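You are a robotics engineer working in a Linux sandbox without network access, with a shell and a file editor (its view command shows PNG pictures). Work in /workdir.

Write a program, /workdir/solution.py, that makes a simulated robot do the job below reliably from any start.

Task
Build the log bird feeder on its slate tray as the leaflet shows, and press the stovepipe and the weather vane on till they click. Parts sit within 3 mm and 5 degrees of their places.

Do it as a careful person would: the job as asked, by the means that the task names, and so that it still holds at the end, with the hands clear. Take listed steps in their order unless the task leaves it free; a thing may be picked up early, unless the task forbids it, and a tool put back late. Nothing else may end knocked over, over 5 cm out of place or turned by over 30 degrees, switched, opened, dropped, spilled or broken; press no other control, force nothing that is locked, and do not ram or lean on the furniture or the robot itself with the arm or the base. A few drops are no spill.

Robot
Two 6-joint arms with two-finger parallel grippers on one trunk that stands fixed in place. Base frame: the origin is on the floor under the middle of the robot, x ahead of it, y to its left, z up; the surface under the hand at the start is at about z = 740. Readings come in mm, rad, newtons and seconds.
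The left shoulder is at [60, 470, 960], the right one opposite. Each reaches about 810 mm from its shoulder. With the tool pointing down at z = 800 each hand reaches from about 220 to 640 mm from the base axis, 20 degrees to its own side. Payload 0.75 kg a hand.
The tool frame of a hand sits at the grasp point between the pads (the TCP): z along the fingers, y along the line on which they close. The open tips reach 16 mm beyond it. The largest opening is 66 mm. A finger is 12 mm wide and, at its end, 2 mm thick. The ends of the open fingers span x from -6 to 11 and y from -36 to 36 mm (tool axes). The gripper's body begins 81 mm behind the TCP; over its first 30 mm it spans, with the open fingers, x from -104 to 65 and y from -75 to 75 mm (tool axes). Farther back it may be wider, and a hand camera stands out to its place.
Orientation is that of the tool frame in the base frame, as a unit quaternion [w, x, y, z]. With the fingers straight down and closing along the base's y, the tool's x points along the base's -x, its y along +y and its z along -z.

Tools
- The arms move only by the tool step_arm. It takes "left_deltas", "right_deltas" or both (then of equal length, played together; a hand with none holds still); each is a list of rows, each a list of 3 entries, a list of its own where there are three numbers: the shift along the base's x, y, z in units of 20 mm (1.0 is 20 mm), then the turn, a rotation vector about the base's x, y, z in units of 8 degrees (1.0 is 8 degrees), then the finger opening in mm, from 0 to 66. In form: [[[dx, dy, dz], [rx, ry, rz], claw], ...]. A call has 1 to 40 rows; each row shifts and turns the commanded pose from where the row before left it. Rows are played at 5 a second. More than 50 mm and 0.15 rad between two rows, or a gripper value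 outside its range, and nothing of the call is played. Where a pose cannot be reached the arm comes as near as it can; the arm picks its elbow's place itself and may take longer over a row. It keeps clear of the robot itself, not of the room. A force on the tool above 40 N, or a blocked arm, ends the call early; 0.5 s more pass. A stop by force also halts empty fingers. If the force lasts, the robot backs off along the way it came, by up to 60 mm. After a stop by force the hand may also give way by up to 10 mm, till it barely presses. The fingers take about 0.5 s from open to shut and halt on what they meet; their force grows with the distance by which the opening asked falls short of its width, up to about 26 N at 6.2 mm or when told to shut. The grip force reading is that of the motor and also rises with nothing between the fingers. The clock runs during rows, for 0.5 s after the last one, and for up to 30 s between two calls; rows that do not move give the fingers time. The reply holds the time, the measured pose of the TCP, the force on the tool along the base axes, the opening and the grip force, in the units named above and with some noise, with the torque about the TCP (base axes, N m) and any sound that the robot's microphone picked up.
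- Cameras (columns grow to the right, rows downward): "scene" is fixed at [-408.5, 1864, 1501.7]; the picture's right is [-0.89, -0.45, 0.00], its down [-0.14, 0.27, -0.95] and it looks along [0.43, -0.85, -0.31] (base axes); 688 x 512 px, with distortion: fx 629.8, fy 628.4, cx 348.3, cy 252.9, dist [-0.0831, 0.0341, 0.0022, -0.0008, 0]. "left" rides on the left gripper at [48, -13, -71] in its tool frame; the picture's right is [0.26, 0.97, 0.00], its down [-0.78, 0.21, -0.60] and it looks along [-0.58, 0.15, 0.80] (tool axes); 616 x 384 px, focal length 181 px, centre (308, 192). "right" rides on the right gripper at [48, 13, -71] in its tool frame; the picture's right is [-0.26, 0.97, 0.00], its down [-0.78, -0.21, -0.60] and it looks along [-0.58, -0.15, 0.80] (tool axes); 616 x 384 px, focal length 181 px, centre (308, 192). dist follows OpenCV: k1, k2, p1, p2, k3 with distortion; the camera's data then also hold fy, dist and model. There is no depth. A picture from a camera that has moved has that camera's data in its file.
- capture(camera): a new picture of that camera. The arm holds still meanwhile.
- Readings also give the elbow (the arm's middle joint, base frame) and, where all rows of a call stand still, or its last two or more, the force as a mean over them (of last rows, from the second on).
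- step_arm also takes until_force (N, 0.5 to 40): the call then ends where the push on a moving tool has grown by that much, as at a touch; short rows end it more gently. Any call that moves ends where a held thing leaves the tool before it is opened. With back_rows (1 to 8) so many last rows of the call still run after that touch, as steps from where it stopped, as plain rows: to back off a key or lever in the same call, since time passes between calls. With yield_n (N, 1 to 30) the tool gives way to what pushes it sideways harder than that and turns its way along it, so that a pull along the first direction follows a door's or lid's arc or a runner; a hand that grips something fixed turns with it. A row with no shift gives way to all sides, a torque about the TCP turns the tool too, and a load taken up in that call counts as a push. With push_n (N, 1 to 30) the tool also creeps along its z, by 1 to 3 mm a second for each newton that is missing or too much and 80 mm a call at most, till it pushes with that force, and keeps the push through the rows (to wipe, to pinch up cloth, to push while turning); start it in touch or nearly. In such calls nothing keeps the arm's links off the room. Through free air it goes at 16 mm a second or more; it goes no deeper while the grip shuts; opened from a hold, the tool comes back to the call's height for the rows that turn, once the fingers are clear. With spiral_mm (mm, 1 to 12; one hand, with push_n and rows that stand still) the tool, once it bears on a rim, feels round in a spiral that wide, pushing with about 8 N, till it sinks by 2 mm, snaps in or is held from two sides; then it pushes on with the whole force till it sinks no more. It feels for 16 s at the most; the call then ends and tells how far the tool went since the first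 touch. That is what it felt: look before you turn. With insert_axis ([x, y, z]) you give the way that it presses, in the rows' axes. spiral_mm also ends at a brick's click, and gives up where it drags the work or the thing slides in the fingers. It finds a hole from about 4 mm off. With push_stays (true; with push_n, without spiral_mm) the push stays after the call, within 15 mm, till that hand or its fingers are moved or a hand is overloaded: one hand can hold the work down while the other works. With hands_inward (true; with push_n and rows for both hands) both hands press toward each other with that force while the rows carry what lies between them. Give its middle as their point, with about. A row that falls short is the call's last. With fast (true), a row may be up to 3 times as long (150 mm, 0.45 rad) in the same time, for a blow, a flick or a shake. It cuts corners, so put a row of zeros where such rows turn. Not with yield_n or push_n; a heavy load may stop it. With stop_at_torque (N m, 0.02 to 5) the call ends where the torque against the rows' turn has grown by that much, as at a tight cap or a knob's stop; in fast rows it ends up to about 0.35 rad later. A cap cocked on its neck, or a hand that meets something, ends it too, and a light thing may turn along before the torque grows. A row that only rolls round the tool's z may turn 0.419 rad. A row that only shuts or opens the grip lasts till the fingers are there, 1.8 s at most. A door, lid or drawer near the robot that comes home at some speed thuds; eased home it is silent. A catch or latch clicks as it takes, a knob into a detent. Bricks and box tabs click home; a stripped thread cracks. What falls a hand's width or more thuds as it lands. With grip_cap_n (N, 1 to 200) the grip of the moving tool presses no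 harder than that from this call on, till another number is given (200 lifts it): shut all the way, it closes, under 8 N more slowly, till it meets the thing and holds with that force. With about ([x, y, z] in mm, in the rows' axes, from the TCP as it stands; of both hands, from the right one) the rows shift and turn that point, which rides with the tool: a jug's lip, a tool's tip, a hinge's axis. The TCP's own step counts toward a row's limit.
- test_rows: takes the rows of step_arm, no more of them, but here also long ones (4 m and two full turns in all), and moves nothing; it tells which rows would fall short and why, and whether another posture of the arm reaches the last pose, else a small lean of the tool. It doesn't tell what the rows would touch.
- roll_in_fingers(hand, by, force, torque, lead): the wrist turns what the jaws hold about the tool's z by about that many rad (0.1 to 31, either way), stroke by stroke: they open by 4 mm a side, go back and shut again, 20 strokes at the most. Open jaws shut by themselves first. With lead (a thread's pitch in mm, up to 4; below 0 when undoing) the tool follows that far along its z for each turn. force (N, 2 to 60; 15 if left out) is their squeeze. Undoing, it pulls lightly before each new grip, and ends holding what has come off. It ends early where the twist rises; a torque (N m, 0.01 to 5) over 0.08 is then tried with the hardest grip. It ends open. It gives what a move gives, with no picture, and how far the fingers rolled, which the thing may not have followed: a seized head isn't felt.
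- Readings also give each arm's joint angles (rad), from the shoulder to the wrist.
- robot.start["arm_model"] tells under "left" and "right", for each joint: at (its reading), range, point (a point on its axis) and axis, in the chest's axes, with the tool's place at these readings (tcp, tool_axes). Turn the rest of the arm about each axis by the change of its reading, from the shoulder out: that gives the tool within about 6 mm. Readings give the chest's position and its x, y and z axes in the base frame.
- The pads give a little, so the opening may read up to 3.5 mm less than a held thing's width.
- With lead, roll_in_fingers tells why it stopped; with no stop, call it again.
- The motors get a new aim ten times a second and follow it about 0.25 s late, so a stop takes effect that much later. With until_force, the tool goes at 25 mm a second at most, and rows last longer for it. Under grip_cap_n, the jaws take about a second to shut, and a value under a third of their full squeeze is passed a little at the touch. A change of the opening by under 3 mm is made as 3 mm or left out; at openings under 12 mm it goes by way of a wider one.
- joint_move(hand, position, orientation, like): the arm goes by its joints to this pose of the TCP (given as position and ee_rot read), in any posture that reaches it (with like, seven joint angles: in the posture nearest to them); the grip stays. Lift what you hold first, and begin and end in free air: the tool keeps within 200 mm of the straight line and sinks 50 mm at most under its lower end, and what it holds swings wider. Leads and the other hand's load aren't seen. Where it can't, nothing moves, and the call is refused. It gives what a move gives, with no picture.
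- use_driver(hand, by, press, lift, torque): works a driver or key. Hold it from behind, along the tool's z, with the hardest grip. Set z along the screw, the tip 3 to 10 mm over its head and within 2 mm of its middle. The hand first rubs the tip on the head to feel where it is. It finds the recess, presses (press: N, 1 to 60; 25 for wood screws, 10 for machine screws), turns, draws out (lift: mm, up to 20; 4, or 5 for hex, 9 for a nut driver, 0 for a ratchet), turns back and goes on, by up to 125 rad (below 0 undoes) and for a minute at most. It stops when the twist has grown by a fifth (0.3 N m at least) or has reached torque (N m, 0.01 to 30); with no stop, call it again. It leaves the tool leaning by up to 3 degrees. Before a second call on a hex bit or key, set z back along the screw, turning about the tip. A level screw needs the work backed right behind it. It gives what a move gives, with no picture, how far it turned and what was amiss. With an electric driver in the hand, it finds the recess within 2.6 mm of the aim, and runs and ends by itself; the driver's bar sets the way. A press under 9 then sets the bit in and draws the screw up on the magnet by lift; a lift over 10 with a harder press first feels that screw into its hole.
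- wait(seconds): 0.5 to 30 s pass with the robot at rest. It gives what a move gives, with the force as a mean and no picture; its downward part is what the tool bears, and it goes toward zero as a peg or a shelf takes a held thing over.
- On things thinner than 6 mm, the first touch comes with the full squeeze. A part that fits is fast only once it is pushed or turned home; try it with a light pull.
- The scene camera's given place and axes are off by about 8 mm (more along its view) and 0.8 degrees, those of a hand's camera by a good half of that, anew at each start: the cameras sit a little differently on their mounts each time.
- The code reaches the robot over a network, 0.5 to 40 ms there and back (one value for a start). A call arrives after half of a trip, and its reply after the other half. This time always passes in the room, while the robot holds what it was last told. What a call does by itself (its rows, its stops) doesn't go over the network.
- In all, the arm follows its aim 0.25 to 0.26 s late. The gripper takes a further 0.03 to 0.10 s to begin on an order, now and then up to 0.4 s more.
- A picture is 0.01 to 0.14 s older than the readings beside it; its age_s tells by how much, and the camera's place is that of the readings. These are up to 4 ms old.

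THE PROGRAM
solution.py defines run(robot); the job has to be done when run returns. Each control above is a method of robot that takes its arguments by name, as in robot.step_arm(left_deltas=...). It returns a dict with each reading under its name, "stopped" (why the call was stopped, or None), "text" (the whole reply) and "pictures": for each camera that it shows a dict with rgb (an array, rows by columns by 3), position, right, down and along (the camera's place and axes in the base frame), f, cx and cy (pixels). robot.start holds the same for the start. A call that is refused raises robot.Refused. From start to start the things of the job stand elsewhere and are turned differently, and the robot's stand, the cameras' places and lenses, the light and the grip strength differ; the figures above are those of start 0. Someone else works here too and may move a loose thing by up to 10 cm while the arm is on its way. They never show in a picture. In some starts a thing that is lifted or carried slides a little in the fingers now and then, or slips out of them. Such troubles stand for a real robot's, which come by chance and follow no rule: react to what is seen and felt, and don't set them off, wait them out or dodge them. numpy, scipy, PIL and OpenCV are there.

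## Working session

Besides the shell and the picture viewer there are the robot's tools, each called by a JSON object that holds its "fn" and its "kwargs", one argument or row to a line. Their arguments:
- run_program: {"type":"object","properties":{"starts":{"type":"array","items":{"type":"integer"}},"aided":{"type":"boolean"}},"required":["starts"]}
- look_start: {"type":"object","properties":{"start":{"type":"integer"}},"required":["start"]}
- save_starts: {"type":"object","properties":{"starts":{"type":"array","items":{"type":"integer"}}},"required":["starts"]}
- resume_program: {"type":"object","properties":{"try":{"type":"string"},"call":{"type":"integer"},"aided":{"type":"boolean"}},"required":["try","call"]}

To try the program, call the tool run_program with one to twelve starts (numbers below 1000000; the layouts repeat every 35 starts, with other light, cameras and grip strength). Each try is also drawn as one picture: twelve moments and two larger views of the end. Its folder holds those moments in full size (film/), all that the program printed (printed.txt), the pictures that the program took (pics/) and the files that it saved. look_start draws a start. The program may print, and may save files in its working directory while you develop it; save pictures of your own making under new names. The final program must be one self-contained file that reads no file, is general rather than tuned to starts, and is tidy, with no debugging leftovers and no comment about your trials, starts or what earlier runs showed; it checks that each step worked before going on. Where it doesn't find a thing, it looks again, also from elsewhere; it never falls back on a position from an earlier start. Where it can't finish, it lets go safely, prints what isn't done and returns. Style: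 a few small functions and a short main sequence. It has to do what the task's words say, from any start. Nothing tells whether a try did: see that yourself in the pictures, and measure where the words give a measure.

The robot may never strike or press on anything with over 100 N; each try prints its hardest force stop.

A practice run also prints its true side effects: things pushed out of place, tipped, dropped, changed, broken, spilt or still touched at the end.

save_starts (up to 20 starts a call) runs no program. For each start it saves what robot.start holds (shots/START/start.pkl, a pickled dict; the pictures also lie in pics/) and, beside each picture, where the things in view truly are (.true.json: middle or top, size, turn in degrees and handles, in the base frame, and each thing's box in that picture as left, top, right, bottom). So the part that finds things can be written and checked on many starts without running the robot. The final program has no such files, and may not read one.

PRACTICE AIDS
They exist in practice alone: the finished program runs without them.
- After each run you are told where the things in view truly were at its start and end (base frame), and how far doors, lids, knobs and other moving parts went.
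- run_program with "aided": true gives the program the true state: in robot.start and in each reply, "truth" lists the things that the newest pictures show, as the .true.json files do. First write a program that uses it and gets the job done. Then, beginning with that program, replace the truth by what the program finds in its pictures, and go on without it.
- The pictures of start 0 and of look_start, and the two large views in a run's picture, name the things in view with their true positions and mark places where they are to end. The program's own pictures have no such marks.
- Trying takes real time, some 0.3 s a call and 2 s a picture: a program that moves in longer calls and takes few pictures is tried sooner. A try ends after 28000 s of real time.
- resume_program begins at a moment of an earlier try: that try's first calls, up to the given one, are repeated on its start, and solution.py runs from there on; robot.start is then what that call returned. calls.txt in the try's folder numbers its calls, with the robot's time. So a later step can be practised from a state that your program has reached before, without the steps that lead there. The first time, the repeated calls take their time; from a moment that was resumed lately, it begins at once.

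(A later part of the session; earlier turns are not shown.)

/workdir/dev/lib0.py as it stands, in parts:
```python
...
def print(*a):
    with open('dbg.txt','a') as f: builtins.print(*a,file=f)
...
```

{"fn": "run_program", "kwargs": {
  "starts": [7120,7121,7122,7123,7124,7125,7126,7127]
}}

```text
start 7120: the program ran to its end; ended at 1363 s after 652 calls; force stops 0; side effects: none; picture: runs/052_start7120/film.png
truly, at the start (base frame, mm): birch perch middle [249.0, -38.0, 746.0], turned -85.0 degrees; birch perch middle [282.0, -255.0, 746.0], turned 29.0 degrees; long log middle [252.0, 207.0, 752.0], turned -100.0 degrees; long log middle [314.0, 261.0, 752.0], turned -89.0 degrees; short log middle [327.0, 69.0, 752.0], turned -94.0 degrees; short log middle [316.0, -80.0, 752.0], turned 108.0 degrees; long log middle [381.0, 254.0, 752.0], turned -74.0 degrees; long log middle [441.0, 215.0, 752.0], turned -92.0 degrees; short log middle [393.0, 107.0, 752.0], turned -90.0 degrees; short log middle [442.0, 31.0, 752.0], turned -97.0 degrees; long log middle [517.0, 191.0, 752.0], turned -124.0 degrees; long log middle [633.0, 238.0, 752.0], turned -68.0 degrees; short log middle [616.0, 69.0, 752.0], turned 77.0 degrees; short log middle [535.0, 33.0, 752.0], turned -90.0 degrees; red gable middle [448.0, -403.0, 789.0], turned -69.0 degrees; green gable middle [616.0, -270.0, 789.0], turned -90.0 degrees
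truly, at the end (base frame, mm): birch perch middle [454.0, -56.0, 776.0], turned 179.0 degrees; birch perch middle [452.0, -242.0, 776.0], turned -1.0 degrees; long log middle [419.0, -148.0, 813.0], turned -90.0 degrees; long log middle [419.0, -148.0, 789.0], turned 89.0 degrees; short log middle [454.0, -103.0, 778.0], turned 179.0 degrees; short log middle [453.0, -193.0, 778.0], turned -1.0 degrees; short log middle [454.0, -103.0, 801.0], turned 180.0 degrees; short log middle [453.0, -193.0, 801.0], turned 180.0 degrees; long log middle [489.0, -148.0, 813.0], turned -90.0 degrees; long log middle [419.0, -149.0, 766.0], turned -91.0 degrees; short log middle [454.0, -103.0, 825.0], turned 0.0 degrees; short log middle [454.0, -193.0, 825.0], turned 180.0 degrees; red gable middle [420.0, -148.0, 875.0], turned -91.0 degrees; green gable middle [489.0, -148.0, 875.0], turned -91.0 degrees; shingled roof middle [455.0, -148.0, 882.0], turned -91.0 degrees; stovepipe middle [489.0, -148.0, 936.0], turned -84.0 degrees
The roof sits 1.1 mm and 1.1 degrees off.
The pipe sits 0.5 mm and 0.8 degrees off.
The vane sits 0.6 mm and 1.6 degrees off.

start 7121: the program ran to its end; ended at 1236 s after 558 calls; force stops 0; side effects: none; picture: runs/052_start7121/film.png
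truly, at the start (base frame, mm): birch perch middle [597.0, -117.0, 746.0], turned -49.0 degrees; birch perch middle [337.0, -70.0, 746.0], turned 95.0 degrees; long log middle [251.0, 326.0, 752.0], turned -80.0 degrees; long log middle [330.0, 304.0, 752.0], turned -90.0 degrees; short log middle [264.0, 165.0, 752.0], turned -82.0 degrees; short log middle [382.0, 129.0, 752.0], turned -83.0 degrees; long log middle [369.0, 276.0, 752.0], turned -90.0 degrees; long log middle [430.0, 310.0, 752.0], turned 89.0 degrees; short log middle [579.0, 142.0, 752.0], turned -67.0 degrees; short log middle [438.0, 163.0, 752.0], turned -100.0 degrees; long log middle [483.0, 356.0, 752.0], turned -100.0 degrees; long log middle [566.0, 328.0, 752.0], turned -94.0 degrees; short log middle [509.0, 144.0, 752.0], turned -89.0 degrees; short log middle [700.0, 280.0, 752.0], turned -43.0 degrees; red gable middle [460.0, -265.0, 789.0], turned -90.0 degrees; green gable middle [515.0, -316.0, 789.0], turned -79.0 degrees
truly, at the end (base frame, mm): birch perch middle [456.0, 43.0, 776.0], turned 0.0 degrees; birch perch middle [454.0, -143.0, 776.0], turned -180.0 degrees; long log middle [420.0, -50.0, 813.0], turned 90.0 degrees; long log middle [490.0, -49.0, 813.0], turned 89.0 degrees; short log middle [455.0, -95.0, 778.0], turned 180.0 degrees; short log middle [456.0, -95.0, 801.0], turned -180.0 degrees; long log middle [420.0, -50.0, 789.0], turned 90.0 degrees; long log middle [419.0, -49.0, 766.0], turned 90.0 degrees; short log middle [455.0, -95.0, 825.0], turned 180.0 degrees; short log middle [455.0, -5.0, 801.0], turned -1.0 degrees; long log middle [490.0, -49.0, 766.0], turned -90.0 degrees; long log middle [490.0, -50.0, 789.0], turned -91.0 degrees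; short log middle [456.0, -5.0, 778.0], turned -1.0 degrees; short log middle [455.0, -6.0, 825.0], turned 0.0 degrees; red gable middle [421.0, -51.0, 875.0], turned 90.0 degrees; green gable middle [490.0, -51.0, 875.0], turned -90.0 degrees
The roof sits 0.6 mm and 0.6 degrees off.
The pipe sits 0.6 mm and 0.8 degrees off.
The vane sits 0.4 mm and 1.3 degrees off.

start 7122: the program ran to its end; ended at 1220 s after 557 calls; force stops 0; side effects: none; picture: runs/052_start7122/film.png
truly, at the start (base frame, mm): birch perch middle [272.0, -56.0, 746.0], turned -71.0 degrees; birch perch middle [339.0, -47.0, 746.0], turned -105.0 degrees; long log middle [451.0, 389.0, 752.0], turned 110.0 degrees; long log middle [662.0, 358.0, 752.0], turned 55.0 degrees; short log middle [309.0, 122.0, 752.0], turned -83.0 degrees; short log middle [339.0, 274.0, 752.0], turned -87.0 degrees; long log middle [278.0, 359.0, 752.0], turned -96.0 degrees; long log middle [497.0, 202.0, 752.0], turned 75.0 degrees; short log middle [388.0, 235.0, 752.0], turned -85.0 degrees; short log middle [441.0, 192.0, 752.0], turned -90.0 degrees; long log middle [361.0, 455.0, 752.0], turned 93.0 degrees; long log middle [630.0, 185.0, 752.0], turned -89.0 degrees; short log middle [603.0, -156.0, 752.0], turned 108.0 degrees; short log middle [569.0, 185.0, 752.0], turned -87.0 degrees; red gable middle [449.0, -207.0, 789.0], turned -93.0 degrees; green gable middle [509.0, -210.0, 789.0], turned -97.0 degrees
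truly, at the end (base frame, mm): birch perch middle [455.0, -93.0, 776.0], turned -180.0 degrees; birch perch middle [456.0, 93.0, 776.0], turned 180.0 degrees; long log middle [420.0, 0.0, 766.0], turned -90.0 degrees; long log middle [491.0, -1.0, 813.0], turned -91.0 degrees; short log middle [456.0, -45.0, 825.0], turned 180.0 degrees; short log middle [455.0, 44.0, 801.0], turned 179.0 degrees; long log middle [421.0, -1.0, 789.0], turned 90.0 degrees; long log middle [491.0, 0.0, 789.0], turned 90.0 degrees; short log middle [456.0, 45.0, 778.0], turned 180.0 degrees; short log middle [456.0, -46.0, 778.0], turned 0.0 degrees; long log middle [490.0, 0.0, 766.0], turned 90.0 degrees; long log middle [421.0, 0.0, 813.0], turned -90.0 degrees; short log middle [456.0, 45.0, 825.0], turned 180.0 degrees; short log middle [456.0, -45.0, 801.0], turned 0.0 degrees; red gable middle [420.0, -1.0, 875.0], turned -90.0 degrees; green gable middle [491.0, -1.0, 875.0], turned -90.0 degrees
The roof sits 0.6 mm and 1.3 degrees off.
The pipe sits 0.3 mm and 0.6 degrees off.
The vane sits 0.3 mm and 0.7 degrees off.

start 7123: the program ran to its end; ended at 1224 s after 553 calls; force stops 0; side effects: none; picture: runs/052_start7123/film.png
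truly, at the start (base frame, mm): birch perch middle [268.0, 117.0, 746.0], turned -121.0 degrees; birch perch middle [286.0, -2.0, 746.0], turned 10.0 degrees; long log middle [262.0, 443.0, 752.0], turned 68.0 degrees; long log middle [327.0, 415.0, 752.0], turned -91.0 degrees; short log middle [260.0, 261.0, 752.0], turned -92.0 degrees; short log middle [335.0, 245.0, 752.0], turned -97.0 degrees; long log middle [385.0, 463.0, 752.0], turned 83.0 degrees; long log middle [441.0, 415.0, 752.0], turned -92.0 degrees; short log middle [384.0, 255.0, 752.0], turned -89.0 degrees; short log middle [538.0, 208.0, 752.0], turned -28.0 degrees; long log middle [497.0, 330.0, 752.0], turned 91.0 degrees; long log middle [646.0, 475.0, 752.0], turned -57.0 degrees; short log middle [594.0, 84.0, 752.0], turned 112.0 degrees; short log middle [698.0, 338.0, 752.0], turned 35.0 degrees; red gable middle [486.0, -147.0, 789.0], turned -110.0 degrees; green gable middle [575.0, -91.0, 789.0], turned -99.0 degrees
truly, at the end (base frame, mm): birch perch middle [455.0, 143.0, 776.0], turned 180.0 degrees; birch perch middle [455.0, -44.0, 776.0], turned 0.0 degrees; long log middle [420.0, 49.0, 813.0], turned 90.0 degrees; long log middle [420.0, 51.0, 789.0], turned 90.0 degrees; short log middle [455.0, 96.0, 801.0], turned -180.0 degrees; short log middle [456.0, 4.0, 778.0], turned 180.0 degrees; long log middle [489.0, 51.0, 789.0], turned 90.0 degrees; long log middle [490.0, 51.0, 766.0], turned -90.0 degrees; short log middle [455.0, 94.0, 778.0], turned 180.0 degrees; short log middle [456.0, 4.0, 801.0], turned 0.0 degrees; long log middle [421.0, 49.0, 766.0], turned -90.0 degrees; long log middle [490.0, 49.0, 813.0], turned -90.0 degrees; short log middle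 [454.0, 94.0, 825.0], turned 180.0 degrees; short log middle [455.0, 5.0, 825.0], turned 0.0 degrees; red gable middle [420.0, 49.0, 875.0], turned -90.0 degrees; shingled roof middle [455.0, 49.0, 882.0], turned -90.0 degrees
The roof sits 1.3 mm and 1.0 degrees off.
The pipe sits 0.3 mm and 1.2 degrees off.
The vane sits 0.2 mm and 0.3 degrees off.

start 7124: the program ran to its end; ended at 1288 s after 621 calls; force stops 0; side effects: none; picture: runs/052_start7124/film.png
truly, at the start (base frame, mm): birch perch middle [251.0, -77.0, 746.0], turned -112.0 degrees; birch perch middle [343.0, -70.0, 746.0], turned 95.0 degrees; long log middle [268.0, 337.0, 752.0], turned -102.0 degrees; long log middle [353.0, 338.0, 752.0], turned -89.0 degrees; short log middle [262.0, 95.0, 752.0], turned -103.0 degrees; short log middle [340.0, 149.0, 752.0], turned -87.0 degrees; long log middle [604.0, 439.0, 752.0], turned -77.0 degrees; long log middle [423.0, 320.0, 752.0], turned -96.0 degrees; short log middle [413.0, 149.0, 752.0], turned -105.0 degrees; short log middle [513.0, 182.0, 752.0], turned 164.0 degrees; long log middle [511.0, 295.0, 752.0], turned -68.0 degrees; long log middle [612.0, 285.0, 752.0], turned 127.0 degrees; short log middle [595.0, -48.0, 752.0], turned -88.0 degrees; short log middle [522.0, 103.0, 752.0], turned 162.0 degrees; red gable middle [485.0, -294.0, 789.0], turned -106.0 degrees; green gable middle [404.0, -280.0, 789.0], turned -75.0 degrees
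truly, at the end (base frame, mm): birch perch middle [456.0, 44.0, 776.0], turned 0.0 degrees; birch perch middle [456.0, -141.0, 776.0], turned -180.0 degrees; long log middle [421.0, -48.0, 813.0], turned 90.0 degrees; long log middle [421.0, -48.0, 789.0], turned 90.0 degrees; short log middle [458.0, -93.0, 778.0], turned -180.0 degrees; short log middle [458.0, -93.0, 801.0], turned -180.0 degrees; long log middle [492.0, -48.0, 813.0], turned -90.0 degrees; long log middle [492.0, -48.0, 789.0], turned -90.0 degrees; short log middle [456.0, -3.0, 801.0], turned 0.0 degrees; short log middle [458.0, -93.0, 825.0], turned 0.0 degrees; long log middle [491.0, -49.0, 766.0], turned 90.0 degrees; long log middle [423.0, -49.0, 766.0], turned 90.0 degrees; short log middle [458.0, -3.0, 825.0], turned -180.0 degrees; short log middle [456.0, -3.0, 778.0], turned -180.0 degrees; red gable middle [423.0, -48.0, 875.0], turned 90.0 degrees; shingled roof middle [458.0, -48.0, 882.0], turned -90.0 degrees
The roof sits 0.8 mm and 0.9 degrees off.
The pipe sits 0.9 mm and 0.6 degrees off.
The vane sits 0.4 mm and 2.0 degrees off.

start 7125: the program ran to its end; ended at 1544 s after 717 calls; force stops 0; side effects: none; picture: runs/052_start7125/film.png
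truly, at the start (base frame, mm): birch perch middle [341.0, 32.0, 746.0], turned 73.0 degrees; birch perch middle [393.0, 33.0, 746.0], turned -95.0 degrees; long log middle [311.0, 430.0, 752.0], turned -97.0 degrees; long log middle [389.0, 398.0, 752.0], turned -86.0 degrees; short log middle [318.0, 171.0, 752.0], turned -91.0 degrees; short log middle [383.0, 248.0, 752.0], turned -97.0 degrees; long log middle [436.0, 458.0, 752.0], turned -93.0 degrees; long log middle [489.0, 426.0, 752.0], turned -96.0 degrees; short log middle [657.0, 226.0, 752.0], turned 83.0 degrees; short log middle [648.0, 38.0, 752.0], turned 62.0 degrees; long log middle [621.0, 459.0, 752.0], turned 27.0 degrees; long log middle [703.0, 324.0, 752.0], turned -179.0 degrees; short log middle [458.0, 253.0, 752.0], turned -122.0 degrees; short log middle [583.0, 305.0, 752.0], turned -78.0 degrees; red gable middle [516.0, -188.0, 789.0], turned -89.0 degrees; green gable middle [580.0, -179.0, 789.0], turned -88.0 degrees
truly, at the end (base frame, mm): birch perch middle [499.0, -34.0, 781.0], turned -1.0 degrees; birch perch middle [496.0, 150.0, 776.0], turned 1.0 degrees; long log middle [531.0, 59.0, 813.0], turned 91.0 degrees; long log middle [531.0, 59.0, 789.0], turned 91.0 degrees; short log middle [497.0, 13.0, 778.0], turned -179.0 degrees; short log middle [495.0, 103.0, 801.0], turned 1.0 degrees; long log middle [531.0, 58.0, 766.0], turned -89.0 degrees; long log middle [461.0, 57.0, 789.0], turned -89.0 degrees; short log middle [497.0, 13.0, 825.0], turned -179.0 degrees; short log middle [495.0, 103.0, 825.0], turned -179.0 degrees; long log middle [462.0, 57.0, 766.0], turned -89.0 degrees; long log middle [461.0, 57.0, 813.0], turned 91.0 degrees; short log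 middle [495.0, 103.0, 778.0], turned -179.0 degrees; short log middle [497.0, 13.0, 801.0], turned 1.0 degrees; red gable middle [462.0, 57.0, 875.0], turned -88.0 degrees; green gable middle [531.0, 59.0, 875.0], turned 91.0 degrees
The roof sits 0.9 mm and 0.6 degrees off.
The pipe sits 0.6 mm and 0.7 degrees off.
The vane sits 1.0 mm and 1.6 degrees off.

start 7126: the program ran to its end; ended at 1281 s after 603 calls; force stops 0; side effects: none; picture: runs/052_start7126/film.png
truly, at the start (base frame, mm): birch perch middle [320.0, -24.0, 746.0], turned -83.0 degrees; birch perch middle [451.0, -142.0, 746.0], turned 96.0 degrees; long log middle [309.0, 422.0, 752.0], turned -81.0 degrees; long log middle [416.0, 414.0, 752.0], turned -61.0 degrees; short log middle [303.0, 245.0, 752.0], turned -83.0 degrees; short log middle [357.0, 263.0, 752.0], turned -84.0 degrees; long log middle [573.0, 306.0, 752.0], turned 2.0 degrees; long log middle [503.0, 432.0, 752.0], turned -90.0 degrees; short log middle [466.0, 234.0, 752.0], turned 175.0 degrees; short log middle [353.0, 115.0, 752.0], turned -117.0 degrees; long log middle [561.0, 418.0, 752.0], turned -97.0 degrees; long log middle [660.0, 510.0, 752.0], turned -91.0 degrees; short log middle [661.0, 217.0, 752.0], turned -130.0 degrees; short log middle [713.0, 378.0, 752.0], turned 45.0 degrees; red gable middle [528.0, -211.0, 789.0], turned -78.0 degrees; green gable middle [583.0, -154.0, 789.0], turned -92.0 degrees
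truly, at the end (base frame, mm): birch perch middle [504.0, -43.0, 776.0], turned -180.0 degrees; birch perch middle [505.0, 143.0, 776.0], turned 0.0 degrees; long log middle [469.0, 51.0, 813.0], turned 90.0 degrees; long log middle [469.0, 51.0, 766.0], turned 90.0 degrees; short log middle [504.0, 6.0, 801.0], turned -180.0 degrees; short log middle [504.0, 96.0, 801.0], turned 180.0 degrees; long log middle [469.0, 49.0, 789.0], turned -90.0 degrees; long log middle [539.0, 51.0, 766.0], turned -90.0 degrees; short log middle [506.0, 95.0, 778.0], turned 180.0 degrees; short log middle [504.0, 6.0, 778.0], turned -180.0 degrees; long log middle [540.0, 51.0, 789.0], turned 90.0 degrees; long log middle [539.0, 51.0, 813.0], turned -90.0 degrees; short log middle [504.0, 96.0, 825.0], turned 180.0 degrees; short log middle [504.0, 6.0, 825.0], turned 0.0 degrees; red gable middle [469.0, 51.0, 875.0], turned -90.0 degrees; shingled roof middle [505.0, 50.0, 882.0], turned -91.0 degrees
The roof sits 0.8 mm and 1.5 degrees off.
The pipe sits 0.5 mm and 0.8 degrees off.
The vane sits 0.4 mm and 0.8 degrees off.

start 7127: the program ran to its end; ended at 1563 s after 746 calls; force stops 0; side effects: none; picture: runs/052_start7127/film.png
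truly, at the start (base frame, mm): birch perch middle [284.0, -78.0, 746.0], turned 11.0 degrees; birch perch middle [428.0, -306.0, 746.0], turned 87.0 degrees; long log middle [238.0, 290.0, 752.0], turned -90.0 degrees; long log middle [299.0, 331.0, 752.0], turned -92.0 degrees; short log middle [584.0, 91.0, 752.0], turned -97.0 degrees; short log middle [331.0, 72.0, 752.0], turned -88.0 degrees; long log middle [373.0, 296.0, 752.0], turned -79.0 degrees; long log middle [431.0, 337.0, 752.0], turned -87.0 degrees; short log middle [285.0, 83.0, 752.0], turned -92.0 degrees; short log middle [293.0, -26.0, 752.0], turned -8.0 degrees; long log middle [498.0, 361.0, 752.0], turned -88.0 degrees; long log middle [541.0, 292.0, 752.0], turned -90.0 degrees; short log middle [477.0, 141.0, 752.0], turned -75.0 degrees; short log middle [655.0, 349.0, 752.0], turned 27.0 degrees; red gable middle [464.0, -268.0, 789.0], turned -90.0 degrees; green gable middle [510.0, -310.0, 789.0], turned -96.0 degrees
truly, at the end (base frame, mm): birch perch middle [454.0, -141.0, 776.0], turned 0.0 degrees; birch perch middle [454.0, 45.0, 776.0], turned 0.0 degrees; long log middle [419.0, -49.0, 813.0], turned -90.0 degrees; long log middle [419.0, -49.0, 766.0], turned 90.0 degrees; short log middle [454.0, -3.0, 825.0], turned 0.0 degrees; short log middle [454.0, -94.0, 825.0], turned -178.0 degrees; long log middle [418.0, -48.0, 789.0], turned 90.0 degrees; long log middle [488.0, -48.0, 789.0], turned -90.0 degrees; short log middle [454.0, -93.0, 778.0], turned 180.0 degrees; short log middle [454.0, -94.0, 801.0], turned -180.0 degrees; long log middle [488.0, -49.0, 766.0], turned -90.0 degrees; long log middle [489.0, -48.0, 813.0], turned -91.0 degrees; short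 log middle [453.0, -4.0, 778.0], turned 0.0 degrees; short log middle [453.0, -3.0, 801.0], turned 0.0 degrees; red gable middle [419.0, -49.0, 875.0], turned -89.0 degrees; shingled roof middle [453.0, -49.0, 882.0], turned -90.0 degrees
The roof sits 1.1 mm and 0.7 degrees off.
The pipe sits 0.3 mm and 0.6 degrees off.
The vane sits 0.8 mm and 1.5 degrees off.
```

```bash
cd /workdir; cat dev/raw.py; ls runs/052_start7125/pics/*.png | wc -l; ls runs/052_start7125/pics/*.png | head -70 | xargs -n1 basename | tr '\n' ' '; head -130 runs/052_start7125/calls.txt | awk '{printf "%s:%s:%s ", $1,$2,substr($4,1,4)}'
```

```text
import sys,glob,cv2,numpy as np,os
run=sys.argv[1];a,b=int(sys.argv[2]),int(sys.argv[3])
fs=sorted([f for f in glob.glob(f'/workdir/runs/{run}/pics/*.png') if a<=int(os.path.basename(f).split('_')[0])<=b],key=lambda f:int(os.path.basename(f).split('_')[0]))
ims=[]
for f in fs:
    im=np.ascontiguousarray(np.clip(cv2.imread(f)[0:290,128:488][::-1,::-1]*1.3,0,255).astype(np.uint8));cv2.putText(im,os.path.basename(f)[:-4],(5,18),0,.55,(0,255,255),1,cv2.LINE_AA);ims.append(im)
c=4
while len(ims)%c: ims.append(ims[0]*0)
cv2.imwrite('/tmp/a.png',np.vstack([np.hstack(ims[i:i+c]) for i in range(0,len(ims),c)]));print(len(fs))
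204
000_left.png 000_right.png 000_scene.png 006_left.png 009_left.png 012_left.png 015_left.png 017_left.png 021_left.png 024_left.png 028_right.png 031_right.png 034_right.png 037_right.png 039_right.png 043_right.png 046_right.png 050_left.png 053_left.png 055_left.png 058_left.png 060_left.png 063_left.png 065_left.png 068_left.png 072_right.png 074_right.png 077_right.png 079_right.png 081_right.png 084_right.png 088_left.png 094_left.png 097_left.png 103_left.png 107_right.png 111_right.png 113_right.png 123_right.png 130_right.png 134_left.png 139_left.png 142_left.png 147_left.png 154_left.png 157_left.png 165_left.png 167_left.png 173_left.png 178_left.png 180_left.png 182_left.png 184_left.png 192_left.png 195_left.png 202_left.png 205_left.png 208_left.png 210_left.png 217_left.png 220_left.png 226_left.png 228_left.png 230_left.png 232_left.png 234_left.png 243_left.png 245_left.png 251_left.png 253_left.png 1:0.9:join 2:5.8:step 3:6.6:join 4:10.1:step 5:10.1:capt 6:12.7:step 7:12.7:capt 8:18.7:step 9:18.7:capt 10:27.5:step 11:27.5:capt 12:30.7:step 13:30.7:capt 14:39.5:step 15:40.6:step 16:40.6:capt 17:46.1:step 18:46.1:capt 19:51.5:step 20:56.0:step 21:56.1:capt 22:58.9:step 23:58.9:capt 24:64.8:step 25:64.8:capt 26:73.5:step 27:73.5:capt 28:76.4:step 29:76.4:capt 30:85.3:step 31:86.1:step 32:86.1:capt 33:91.8:step 34:91.8:capt 35:97.8:step 36:100.0:step 37:100.0:capt 38:103.3:step 39:103.4:capt 40:107.3:step 41:107.3:capt 42:110.5:step 43:110.5:capt 44:113.9:step 45:113.9:capt 46:117.0:step 47:117.1:capt 48:121.4:step 49:121.4:capt 50:125.2:step 51:125.2:capt 52:130.6:step 53:133.1:step 54:133.1:capt 55:136.5:step 56:136.5:capt 57:140.4:step 58:140.5:capt 59:143.8:step 60:143.8:capt 61:147.0:step 62:147.0:capt 63:150.2:step 64:150.2:capt 65:184.3:step 66:189.9:step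 67:189.9:capt 68:192.8:step 69:196.4:step 70:198.5:step 71:201.1:step 72:201.1:capt 73:210.9:step 74:211.0:capt 75:213.8:step 76:217.4:step 77:219.5:step 78:223.7:step 79:223.7:capt 80:232.0:step 81:238.4:step 82:238.4:capt 83:241.4:step 84:243.0:step 85:244.9:step 86:244.9:capt 87:250.7:step 88:250.7:capt 89:253.2:step 90:254.1:step 91:255.1:step 92:256.0:step 93:258.4:step 94:261.1:step 95:267.9:step 96:267.9:capt 97:269.9:step 98:270.8:step 99:271.8:step 100:274.3:step 101:276.4:step 102:281.4:step 103:281.4:capt 104:287.1:step 105:292.3:step 106:292.3:capt 107:295.3:step 108:296.2:step 109:297.7:step 110:299.7:step 111:299.7:capt 112:304.9:step 113:304.9:capt 114:307.4:step 115:308.7:step 116:311.2:step 117:313.4:step 118:313.4:capt 119:315.5:step 120:316.4:step 121:318.9:step 122:321.1:step 123:326.0:step 124:326.1:capt 125:335.7:step 126:336.6:step 127:336.6:capt 128:339.8:step 129:340.7:step 130:341.6:step 
```

View /workdir/runs/052_start7125/film.png

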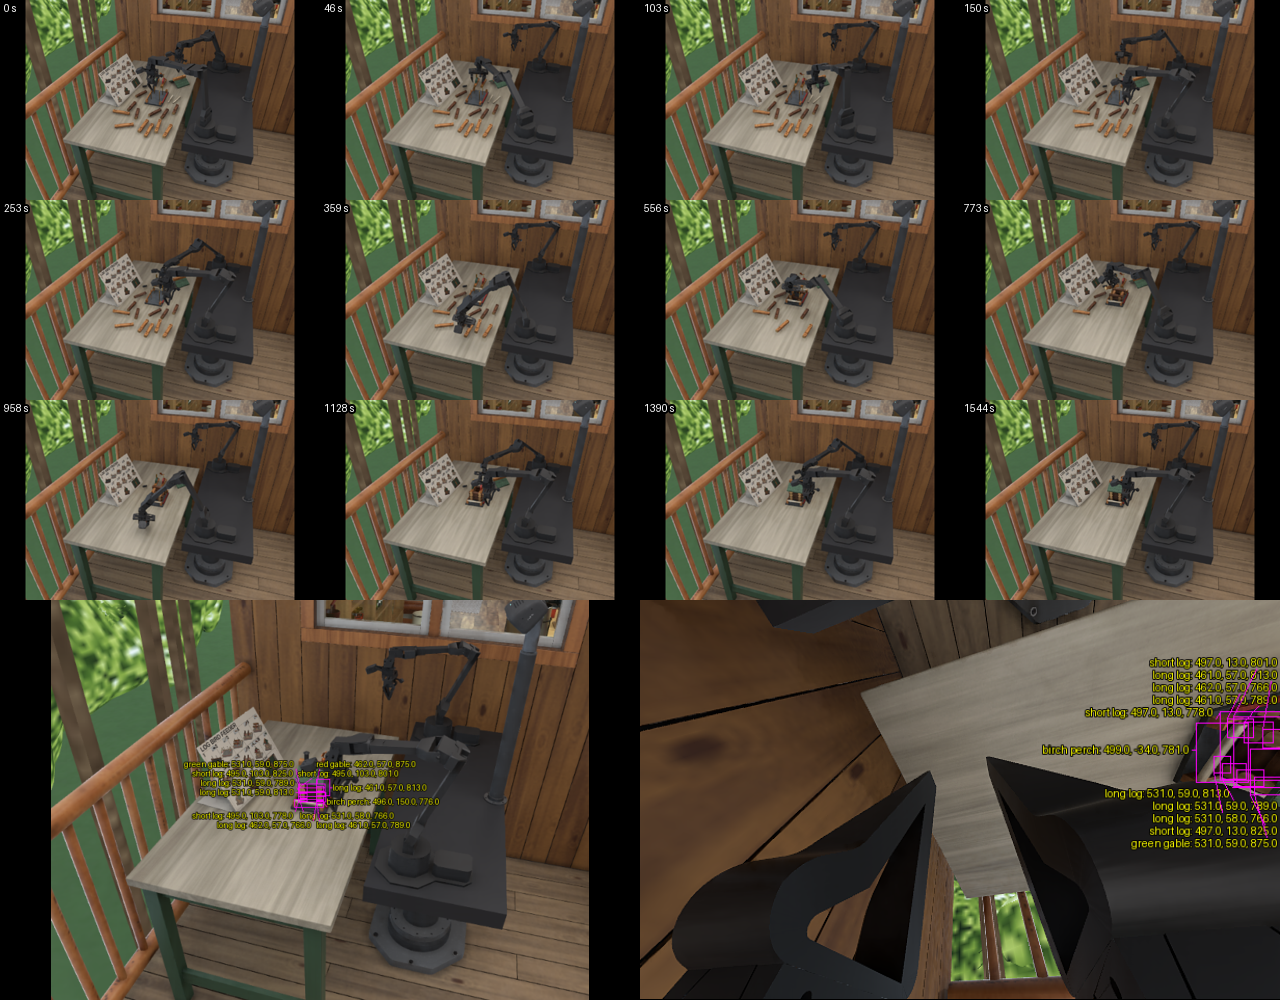

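```bash
cd /workdir && python dev/raw.py 052_start7125 68 150
```

```text
20
```

View /tmp/a.png

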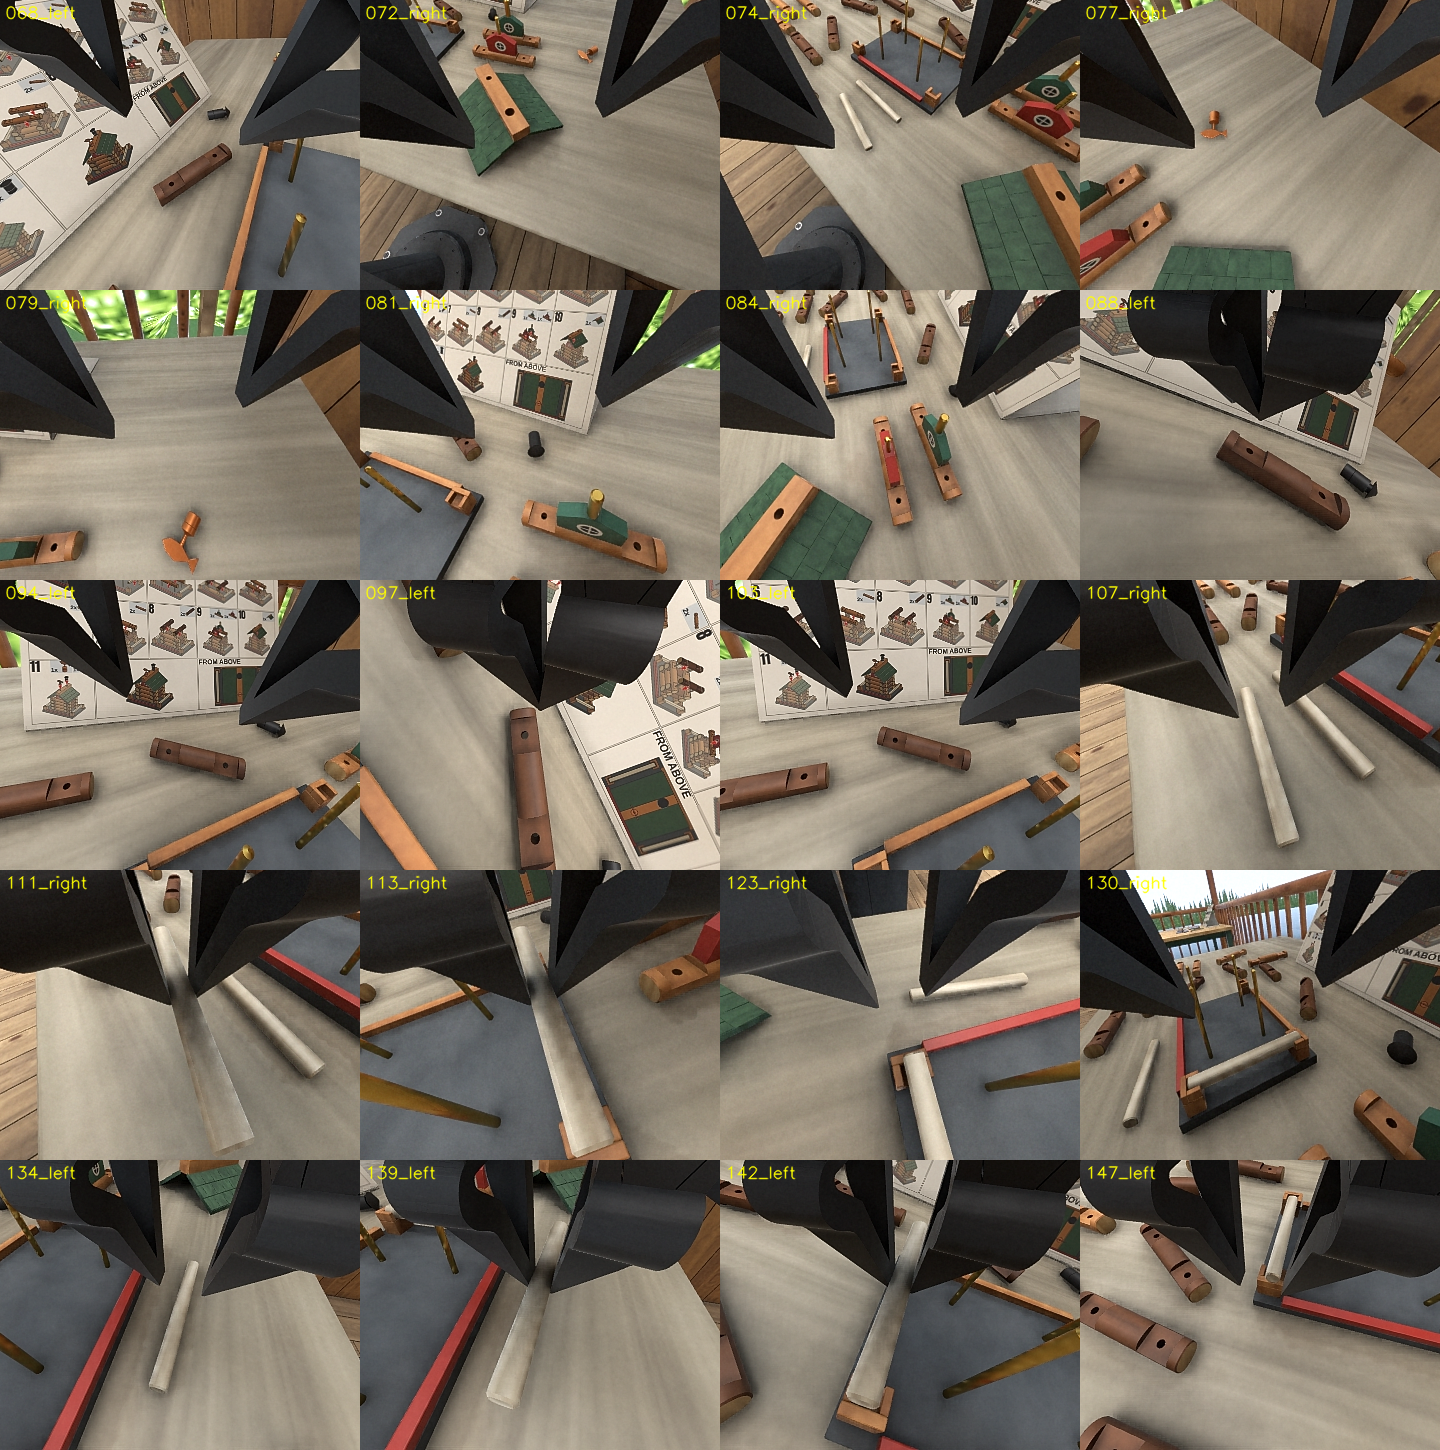

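```bash
cd /workdir && cat dev/dev.py | head -80; python - <<'EOF'
import json,glob,os,cv2,numpy as np
run='runs/052_start7125'
P=np.array([499,-34,778.])
ims=[]
for f in sorted(glob.glob(run+'/pics/*_[lr]*.png'),key=lambda f:int(os.path.basename(f).split('_')[0])):
    n=int(os.path.basename(f).split('_')[0])
    if n<120: continue
    j=json.load(open(f[:-4]+'.json'))
    if n==123: print(j)
    d=P-np.array(j['position']);z=d@j['along']
    if z<30: continue
    u,v=j['cx']+j['f']*(d@j['right'])/z,j['cy']+j['f']*(d@j['down'])/z
    if 20<u<596 and 20<v<260: print(n,os.path.basename(f)[4],np.round(-d),round(u),round(v),end=' | ')
EOF
```

```text
import pickle,sys,glob,time,builtins,os
for _f in sorted(glob.glob('/workdir/dev/src/*.py')): exec(compile(open(_f).read(),_f,'exec'))
np.set_printoptions(precision=2,suppress=True,linewidth=220)
LOG=[]
COUNT=[0];SHOWN=[0]
def _s(x):
    if isinstance(x,np.ndarray): return '['+' '.join('%.1f'%v for v in x.ravel())+']'
    if isinstance(x,(float,np.floating)): return '%.2f'%x
    if isinstance(x,(list,tuple)): return '('+' '.join(map(_s,x))+')'
    return str(x)
def dbg(*a):
    with open('dbg.txt','a') as f: builtins.print(*map(_s,a),file=f)
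def show(text,view,things,others=()):
    if not os.path.exists('dbg.txt') or os.getcwd()=='/workdir': return
    os.makedirs('shown',exist_ok=True);SHOWN[0]+=1;tag=f'{COUNT[0]:04d}_{text.split()[0]}'
    cv2.imwrite(f'shown/{tag}.jpg',draw(view,things,others,s=1.25,roi=(48,0,568,330),text=f'{COUNT[0]} {things[-1].name if things else ""} {text}'))
    pickle.dump(dict(pic=view.picture_file,camera=view.camera,white=view.white,hand=view.hand_args,things=[(t.name,t.frame) for t in things],others=[(t.name,t.frame) for t in others]),open(f'shown/{tag}.pkl','wb'))
class Counting:
    def __init__(s,robot): s.r=robot;s.start=robot.start;s.Refused=robot.Refused
    def __getattr__(s,k):
        f=getattr(s.r,k)
        def g(**kw):
            COUNT[0]+=1;r=f(**kw)
            odd=[f'{k}={v}' for k,v in r.items() if not k.startswith(('left_','right_','chest','stops so far','stopped in')) and k not in('time','text','pictures','truth','taken') and 'joints allow' not in k and 'head pan' not in k and v is not None]
            if odd: dbg('      [%d]'%COUNT[0],' '.join(odd)[:300])
            if k=='capture':
                p=r['pictures'][kw['camera']];os.makedirs('raw',exist_ok=True);s.last=os.path.abspath(f'raw/{COUNT[0]:04d}.pkl');pickle.dump(p,open(s.last,'wb'))
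            return r
        return g
_look=Arm.look
def _look2(self):
    v=_look(self);v.picture_file=self.robot.last;v.hand_args=(self.gap,self.mount)
    pickle.dump(dict(pic=v.picture_file,camera=v.camera,white=v.white,hand=v.hand_args,side=self.side,read=self.read,things=[],others=[]),open(v.picture_file[:-4]+'v.pkl','wb'));return v
Arm.look=_look2
def load_shown(path):
    D=pickle.load(open(path,'rb'));gap,mount=D['hand']
    v=View(pickle.load(open(D['pic'],'rb')),D['camera'],D['white'],[(Shape(finger_solids(gap,0,1)+finger_solids(gap,1,5)),inv(mount))])
    return v,[Thing(*t) for t in D['things']],[Thing(*t) for t in D['others']]
def save_state(site,k):
    T=lambda L:[(t.name,t.frame) for t in L]
    pickle.dump(dict(call=COUNT[0],k=k,arms=[{a:b for a,b in vars(A).items() if a not in('robot','reply','load','load_','picture')}|{'load_':A.load and (A.load.name,A.load.frame)} for A in site.arms],site={a:T(b) if a in('built','loose','lost') else b for a,b in vars(site).items() if a not in('arms','tried')}),open(f'state{k:02d}.pkl','wb'))
def load_state(robot,path):
    D=pickle.load(open(path,'rb'));COUNT[0]=D['call'];arms=[]
    for d in D['arms']:
        A=Arm.__new__(Arm);vars(A).update(d);A.robot=robot;A.clicked=False;A.knocks=0;A.load=Thing(*d['load_']) if d.get('load_') else None;arms.append(A)
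    site=Site(arms,np.eye(4))
    for a,b in D['site'].items(): setattr(site,a,[Thing(*t) for t in b] if a in('built','loose','lost') else b)
    return site,D['k']
def dev_run(robot,state=None,upto=19,hook=None):
    robot=Counting(robot);t0=time.time();c0=time.process_time()
    site,k0=load_state(robot,state) if state else (get_ready(robot),0)
    try:
        if hook:
            save_state(site,k0);exec(open(os.path.dirname(__file__)+'/hooks.py').read(),globals());globals()[hook](site)
        for k,step in list(enumerate(leaflet_steps()))[k0:upto]:
            save_state(site,k);dbg('STEP',k,step[0],'call',COUNT[0],'t',round(time.time()-t0),'cpu',round(time.process_time()-c0))
            install(site)
        save_state(site,upto);dbg('END call',COUNT[0],'t',round(time.time()-t0),'cpu',round(time.process_time()-c0))
    except (Failure,Setback,robot.Refused) as e: dbg('FAILURE',e);print('FAILURE',e)
    if upto==19 and len(site.built)==20:
        for A in site.arms:
            v=site.look_at(A,moved(site.tray.frame,np.array([0,0,160.])),product((220,260,300),(0,),(35,20),(0,20,-20)))
            if v is not None and (tray:=site.sight(v,(0,0,160),[])) is not None:
                F=site.feeder(tray)
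                for j in (-3,-2,-1):
                    O=[t for t in F if t is not F[j]];q,seen=measure(v,F[j],O);dbg('  final',seen.name,q,misfit(seen.frame,F[j].frame))
                show('final',v,[seen],O)
    withdraw(site)
def draw(view,things,others=(),s=2,roi=(108,0,508,260),gain=1.5,text=''):
    im=cv2.resize(np.clip(view.rgb[...,::-1]*gain,0,255).astype(np.uint8),None,fx=s,fy=s,interpolation=cv2.INTER_CUBIC)
    if things:
      points,normals,inner,outer,weight,*_=visible_edges(view,things,others,3.0)
      px=view.pixels(points)
      if len(px):
        off,st=edge_strengths(view,px,normals,inner,outer,2)
        good=((st>0.12)&(abs(off)<1.2)).any(1)
        for p,g in zip(px,good): cv2.circle(im,tuple(((p+.5)*s*16-8).astype(int)),14,(0,255,0) if g else (255,0,255),-1,cv2.LINE_AA,4)
    im=np.ascontiguousarray(im[int(roi[1]*s):int(roi[3]*s),int(roi[0]*s):int(roi[2]*s)][::-1,::-1]);cv2.putText(im,text,(5,18),0,.55,(0,255,255),1,cv2.LINE_AA);return im
def sheet(ims,cols,path='/tmp/a.png'):
    ims=list(ims)
{'position': [465.2, -55.7, 900.3], 'right': [-0.2697, -0.9629, 0.0149], 'down': [-0.7606, 0.2224, 0.61], 'along': [-0.5906, 0.1531, -0.7923], 'f': 181.0, 'cx': 308.0, 'cy': 192.0, 'age_s': 0.017}
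130 r [ -24. -151.  142.] 322 107 | 134 l [-116.  143.   96.] 407 226 | 139 l [-119.  127.   84.] 421 224 | 142 l [-65. 182.  98.] 54 48 | 147 l [-128.  165.  122.] 84 183 | 154 l [-42. 309. 133.] 252 169 | 180 l [ 46.  84. 185.] 370 56 | 182 l [ 42.  82. 169.] 372 47 | 184 l [ 44.  82. 161.] 381 46 | 192 l [-68. 174. 120.] 213 113 | 205 l [-26.  57. 183.] 290 23 | 217 l [-131.  183.  120.] 268 150 | 228 l [ -3.  51. 184.] 337 178 | 230 l [ -4.  47. 171.] 339 175 | 232 l [ -4.  46. 168.] 337 176 | 234 l [ -1.  46. 164.] 336 179 | 243 l [-94. 140. 134.] 271 113 | 253 l [-59. 119. 162.] 146 48 | 255 l [-59. 118. 150.] 140 50 | 257 l [-60. 118. 143.] 131 51 | 259 l [-62. 116. 136.] 129 55 | 266 l [-104.  220.  133.] 216 131 | 276 l [ 24. 167. 141.] 269 133 | 278 l [ 24. 166. 127.] 265 142 | 280 l [ 24. 163. 120.] 263 142 | 282 l [ 24. 165. 113.] 264 145 | 290 l [-68. 176. 145.] 215 93 | 292 l [-105.  102.  144.] 201 43 | 294 l [ 36. 143. 143.] 366 54 | 301 l [ 42. 110. 135.] 362 84 | 305 l [ 43. 111. 177.] 345 110 | 307 l [ 38. 118. 166.] 345 100 | 309 l [ 38. 117. 159.] 348 100 | 312 l [ 38. 117. 150.] 352 95 | 319 l [-75. 183. 144.] 218 100 | 346 l [-136.  189.  145.] 271 138 | 356 l [-14.  52. 186.] 341 170 | 358 l [-17.  52. 169.] 346 166 | 360 l [-16.  52. 168.] 343 170 | 363 l [-15.  54. 162.] 343 171 | 369 l [-101.  147.  157.] 275 103 | 380 l [ 32. 148. 173.] 442 147 | 382 l [ 34. 148. 159.] 452 154 | 384 l [ 35. 148. 157.] 449 156 | 386 l [ 37. 146. 149.] 452 160 | 392 l [-114.  227.  156.] 225 123 | 403 l [ 38.  81. 182.] 364 59 | 405 l [ 37.  81. 167.] 370 51 | 407 l [ 37.  81. 166.] 370 56 | 411 l [ 37.  79. 154.] 373 52 | 417 l [-76. 184. 169.] 224 85 | 430 l [-34.  96. 186.] 281 60 | 432 l [-36.  97. 170.] 277 46 | 434 l [-35.  96. 168.] 280 53 | 437 l [-33.  96.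 162.] 280 54 | 443 l [-138.  192.  168.] 272 125 | 470 l [-10.  54. 188.] 340 172 | 473 l [-13.  54. 172.] 348 168 | 475 l [-12.  53. 168.] 343 171 | 477 l [-13.  54. 164.] 344 170 | 482 l [-101.  148.  180.] 279 88 | 512 l [ 33. 148. 172.] 444 148 | 514 l [ 33. 148. 162.] 455 154 | 516 l [ 35. 148. 160.] 449 156 | 518 l [ 34. 146. 151.] 453 160 | 524 l [-112.  229.  180.] 227 109 | 527 r [  78. -204.  148.] 221 47 | 531 r [  80. -169.  145.] 214 73 | 552 l [ 37.  94. 220.] 345 95 | 554 l [ 38.  90. 208.] 348 81 | 556 l [ 38.  90. 207.] 350 87 | 559 l [ 33.  87. 197.] 350 88 | 564 l [-75. 187. 192.] 227 70 | 573 r [-24.  85. 226.] 374 252 | 575 r [-25.  88. 211.] 378 258 | 588 r [-128.  -22.  203.] 208 45 | 598 r [-114. -113.  150.] 182 200 | 609 l [-138.  -74.  154.] 127 89 | 616 l [-116.  -90.  145.] 107 113 | 618 l [-38. 222. 265.] 421 211 | 621 l [-38. 100. 253.] 352 197 | 623 l [-39.  98. 239.] 354 195 | 628 l [-105.  192.  268.] 262 53 | 642 r [ -52. -174.   38.] 186 192 | 647 r [ -48. -185.   77.] 207 199 | 651 r [ -57. -159.   61.] 177 206 | 667 l [-23. 157. 261.] 259 40 | 669 l [-23. 157. 234.] 258 52 | 692 r [ -37. -175.   34.] 302 170 | 697 r [-61. -98. 116.] 183 149 | 702 r [-57. -52. 116.] 447 88 | 707 r [-59. -53.  98.] 469 100 | 715 r [-180.   48.  277.] 236 60 | 717 r [-82. -91. 212.] 339 169 | 719 r [ -25. -128.  289.] 279 136 | 722 r [ 10. -72. 108.] 299 37 | 729 r [  2. -57.  99.] 318 66 | 765 l [-30.  66. 262.] 294 43 | 767 l [-29.  66. 249.] 306 38 | 769 l [-29.  66. 234.] 303 40 | 774 l [-114.  200.  281.] 264 57 | 
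```

```bash
cd /workdir && cat > dev/zoomat.py <<'EOF'
import json,glob,os,cv2,numpy as np,sys
run='/workdir/runs/'+sys.argv[1];P=np.array(eval(sys.argv[2]),float);ims=[]
for n in sys.argv[3:]:
    f=glob.glob(f'{run}/pics/{int(n):03d}_[lr]*.png')[0];j=json.load(open(f[:-4]+'.json'))
    d=P-np.array(j['position']);z=d@j['along']
    u,v=j['cx']+j['f']*(d@j['right'])/z,j['cy']+j['f']*(d@j['down'])/z
    r=85*181/z;s=240/r
    a=cv2.warpAffine(cv2.imread(f),np.array([[-s,0,240+s*u],[0,-s,170+s*v]]),(480,340),flags=cv2.INTER_CUBIC)
    a=np.clip(a*1.6,0,255).astype(np.uint8);cv2.putText(a,n,(5,18),0,.55,(0,255,255),1,cv2.LINE_AA);ims.append(a)
while len(ims)%3: ims.append(ims[0]*0)
cv2.imwrite('/tmp/a.png',np.vstack([np.hstack(ims[i:i+3]) for i in range(0,len(ims),3)]))
EOF
python dev/zoomat.py 052_start7125 "(502,-40,778)" 130 154 192 243 527 598 609 616 642 651 692 719
```

```text
(no output)
```

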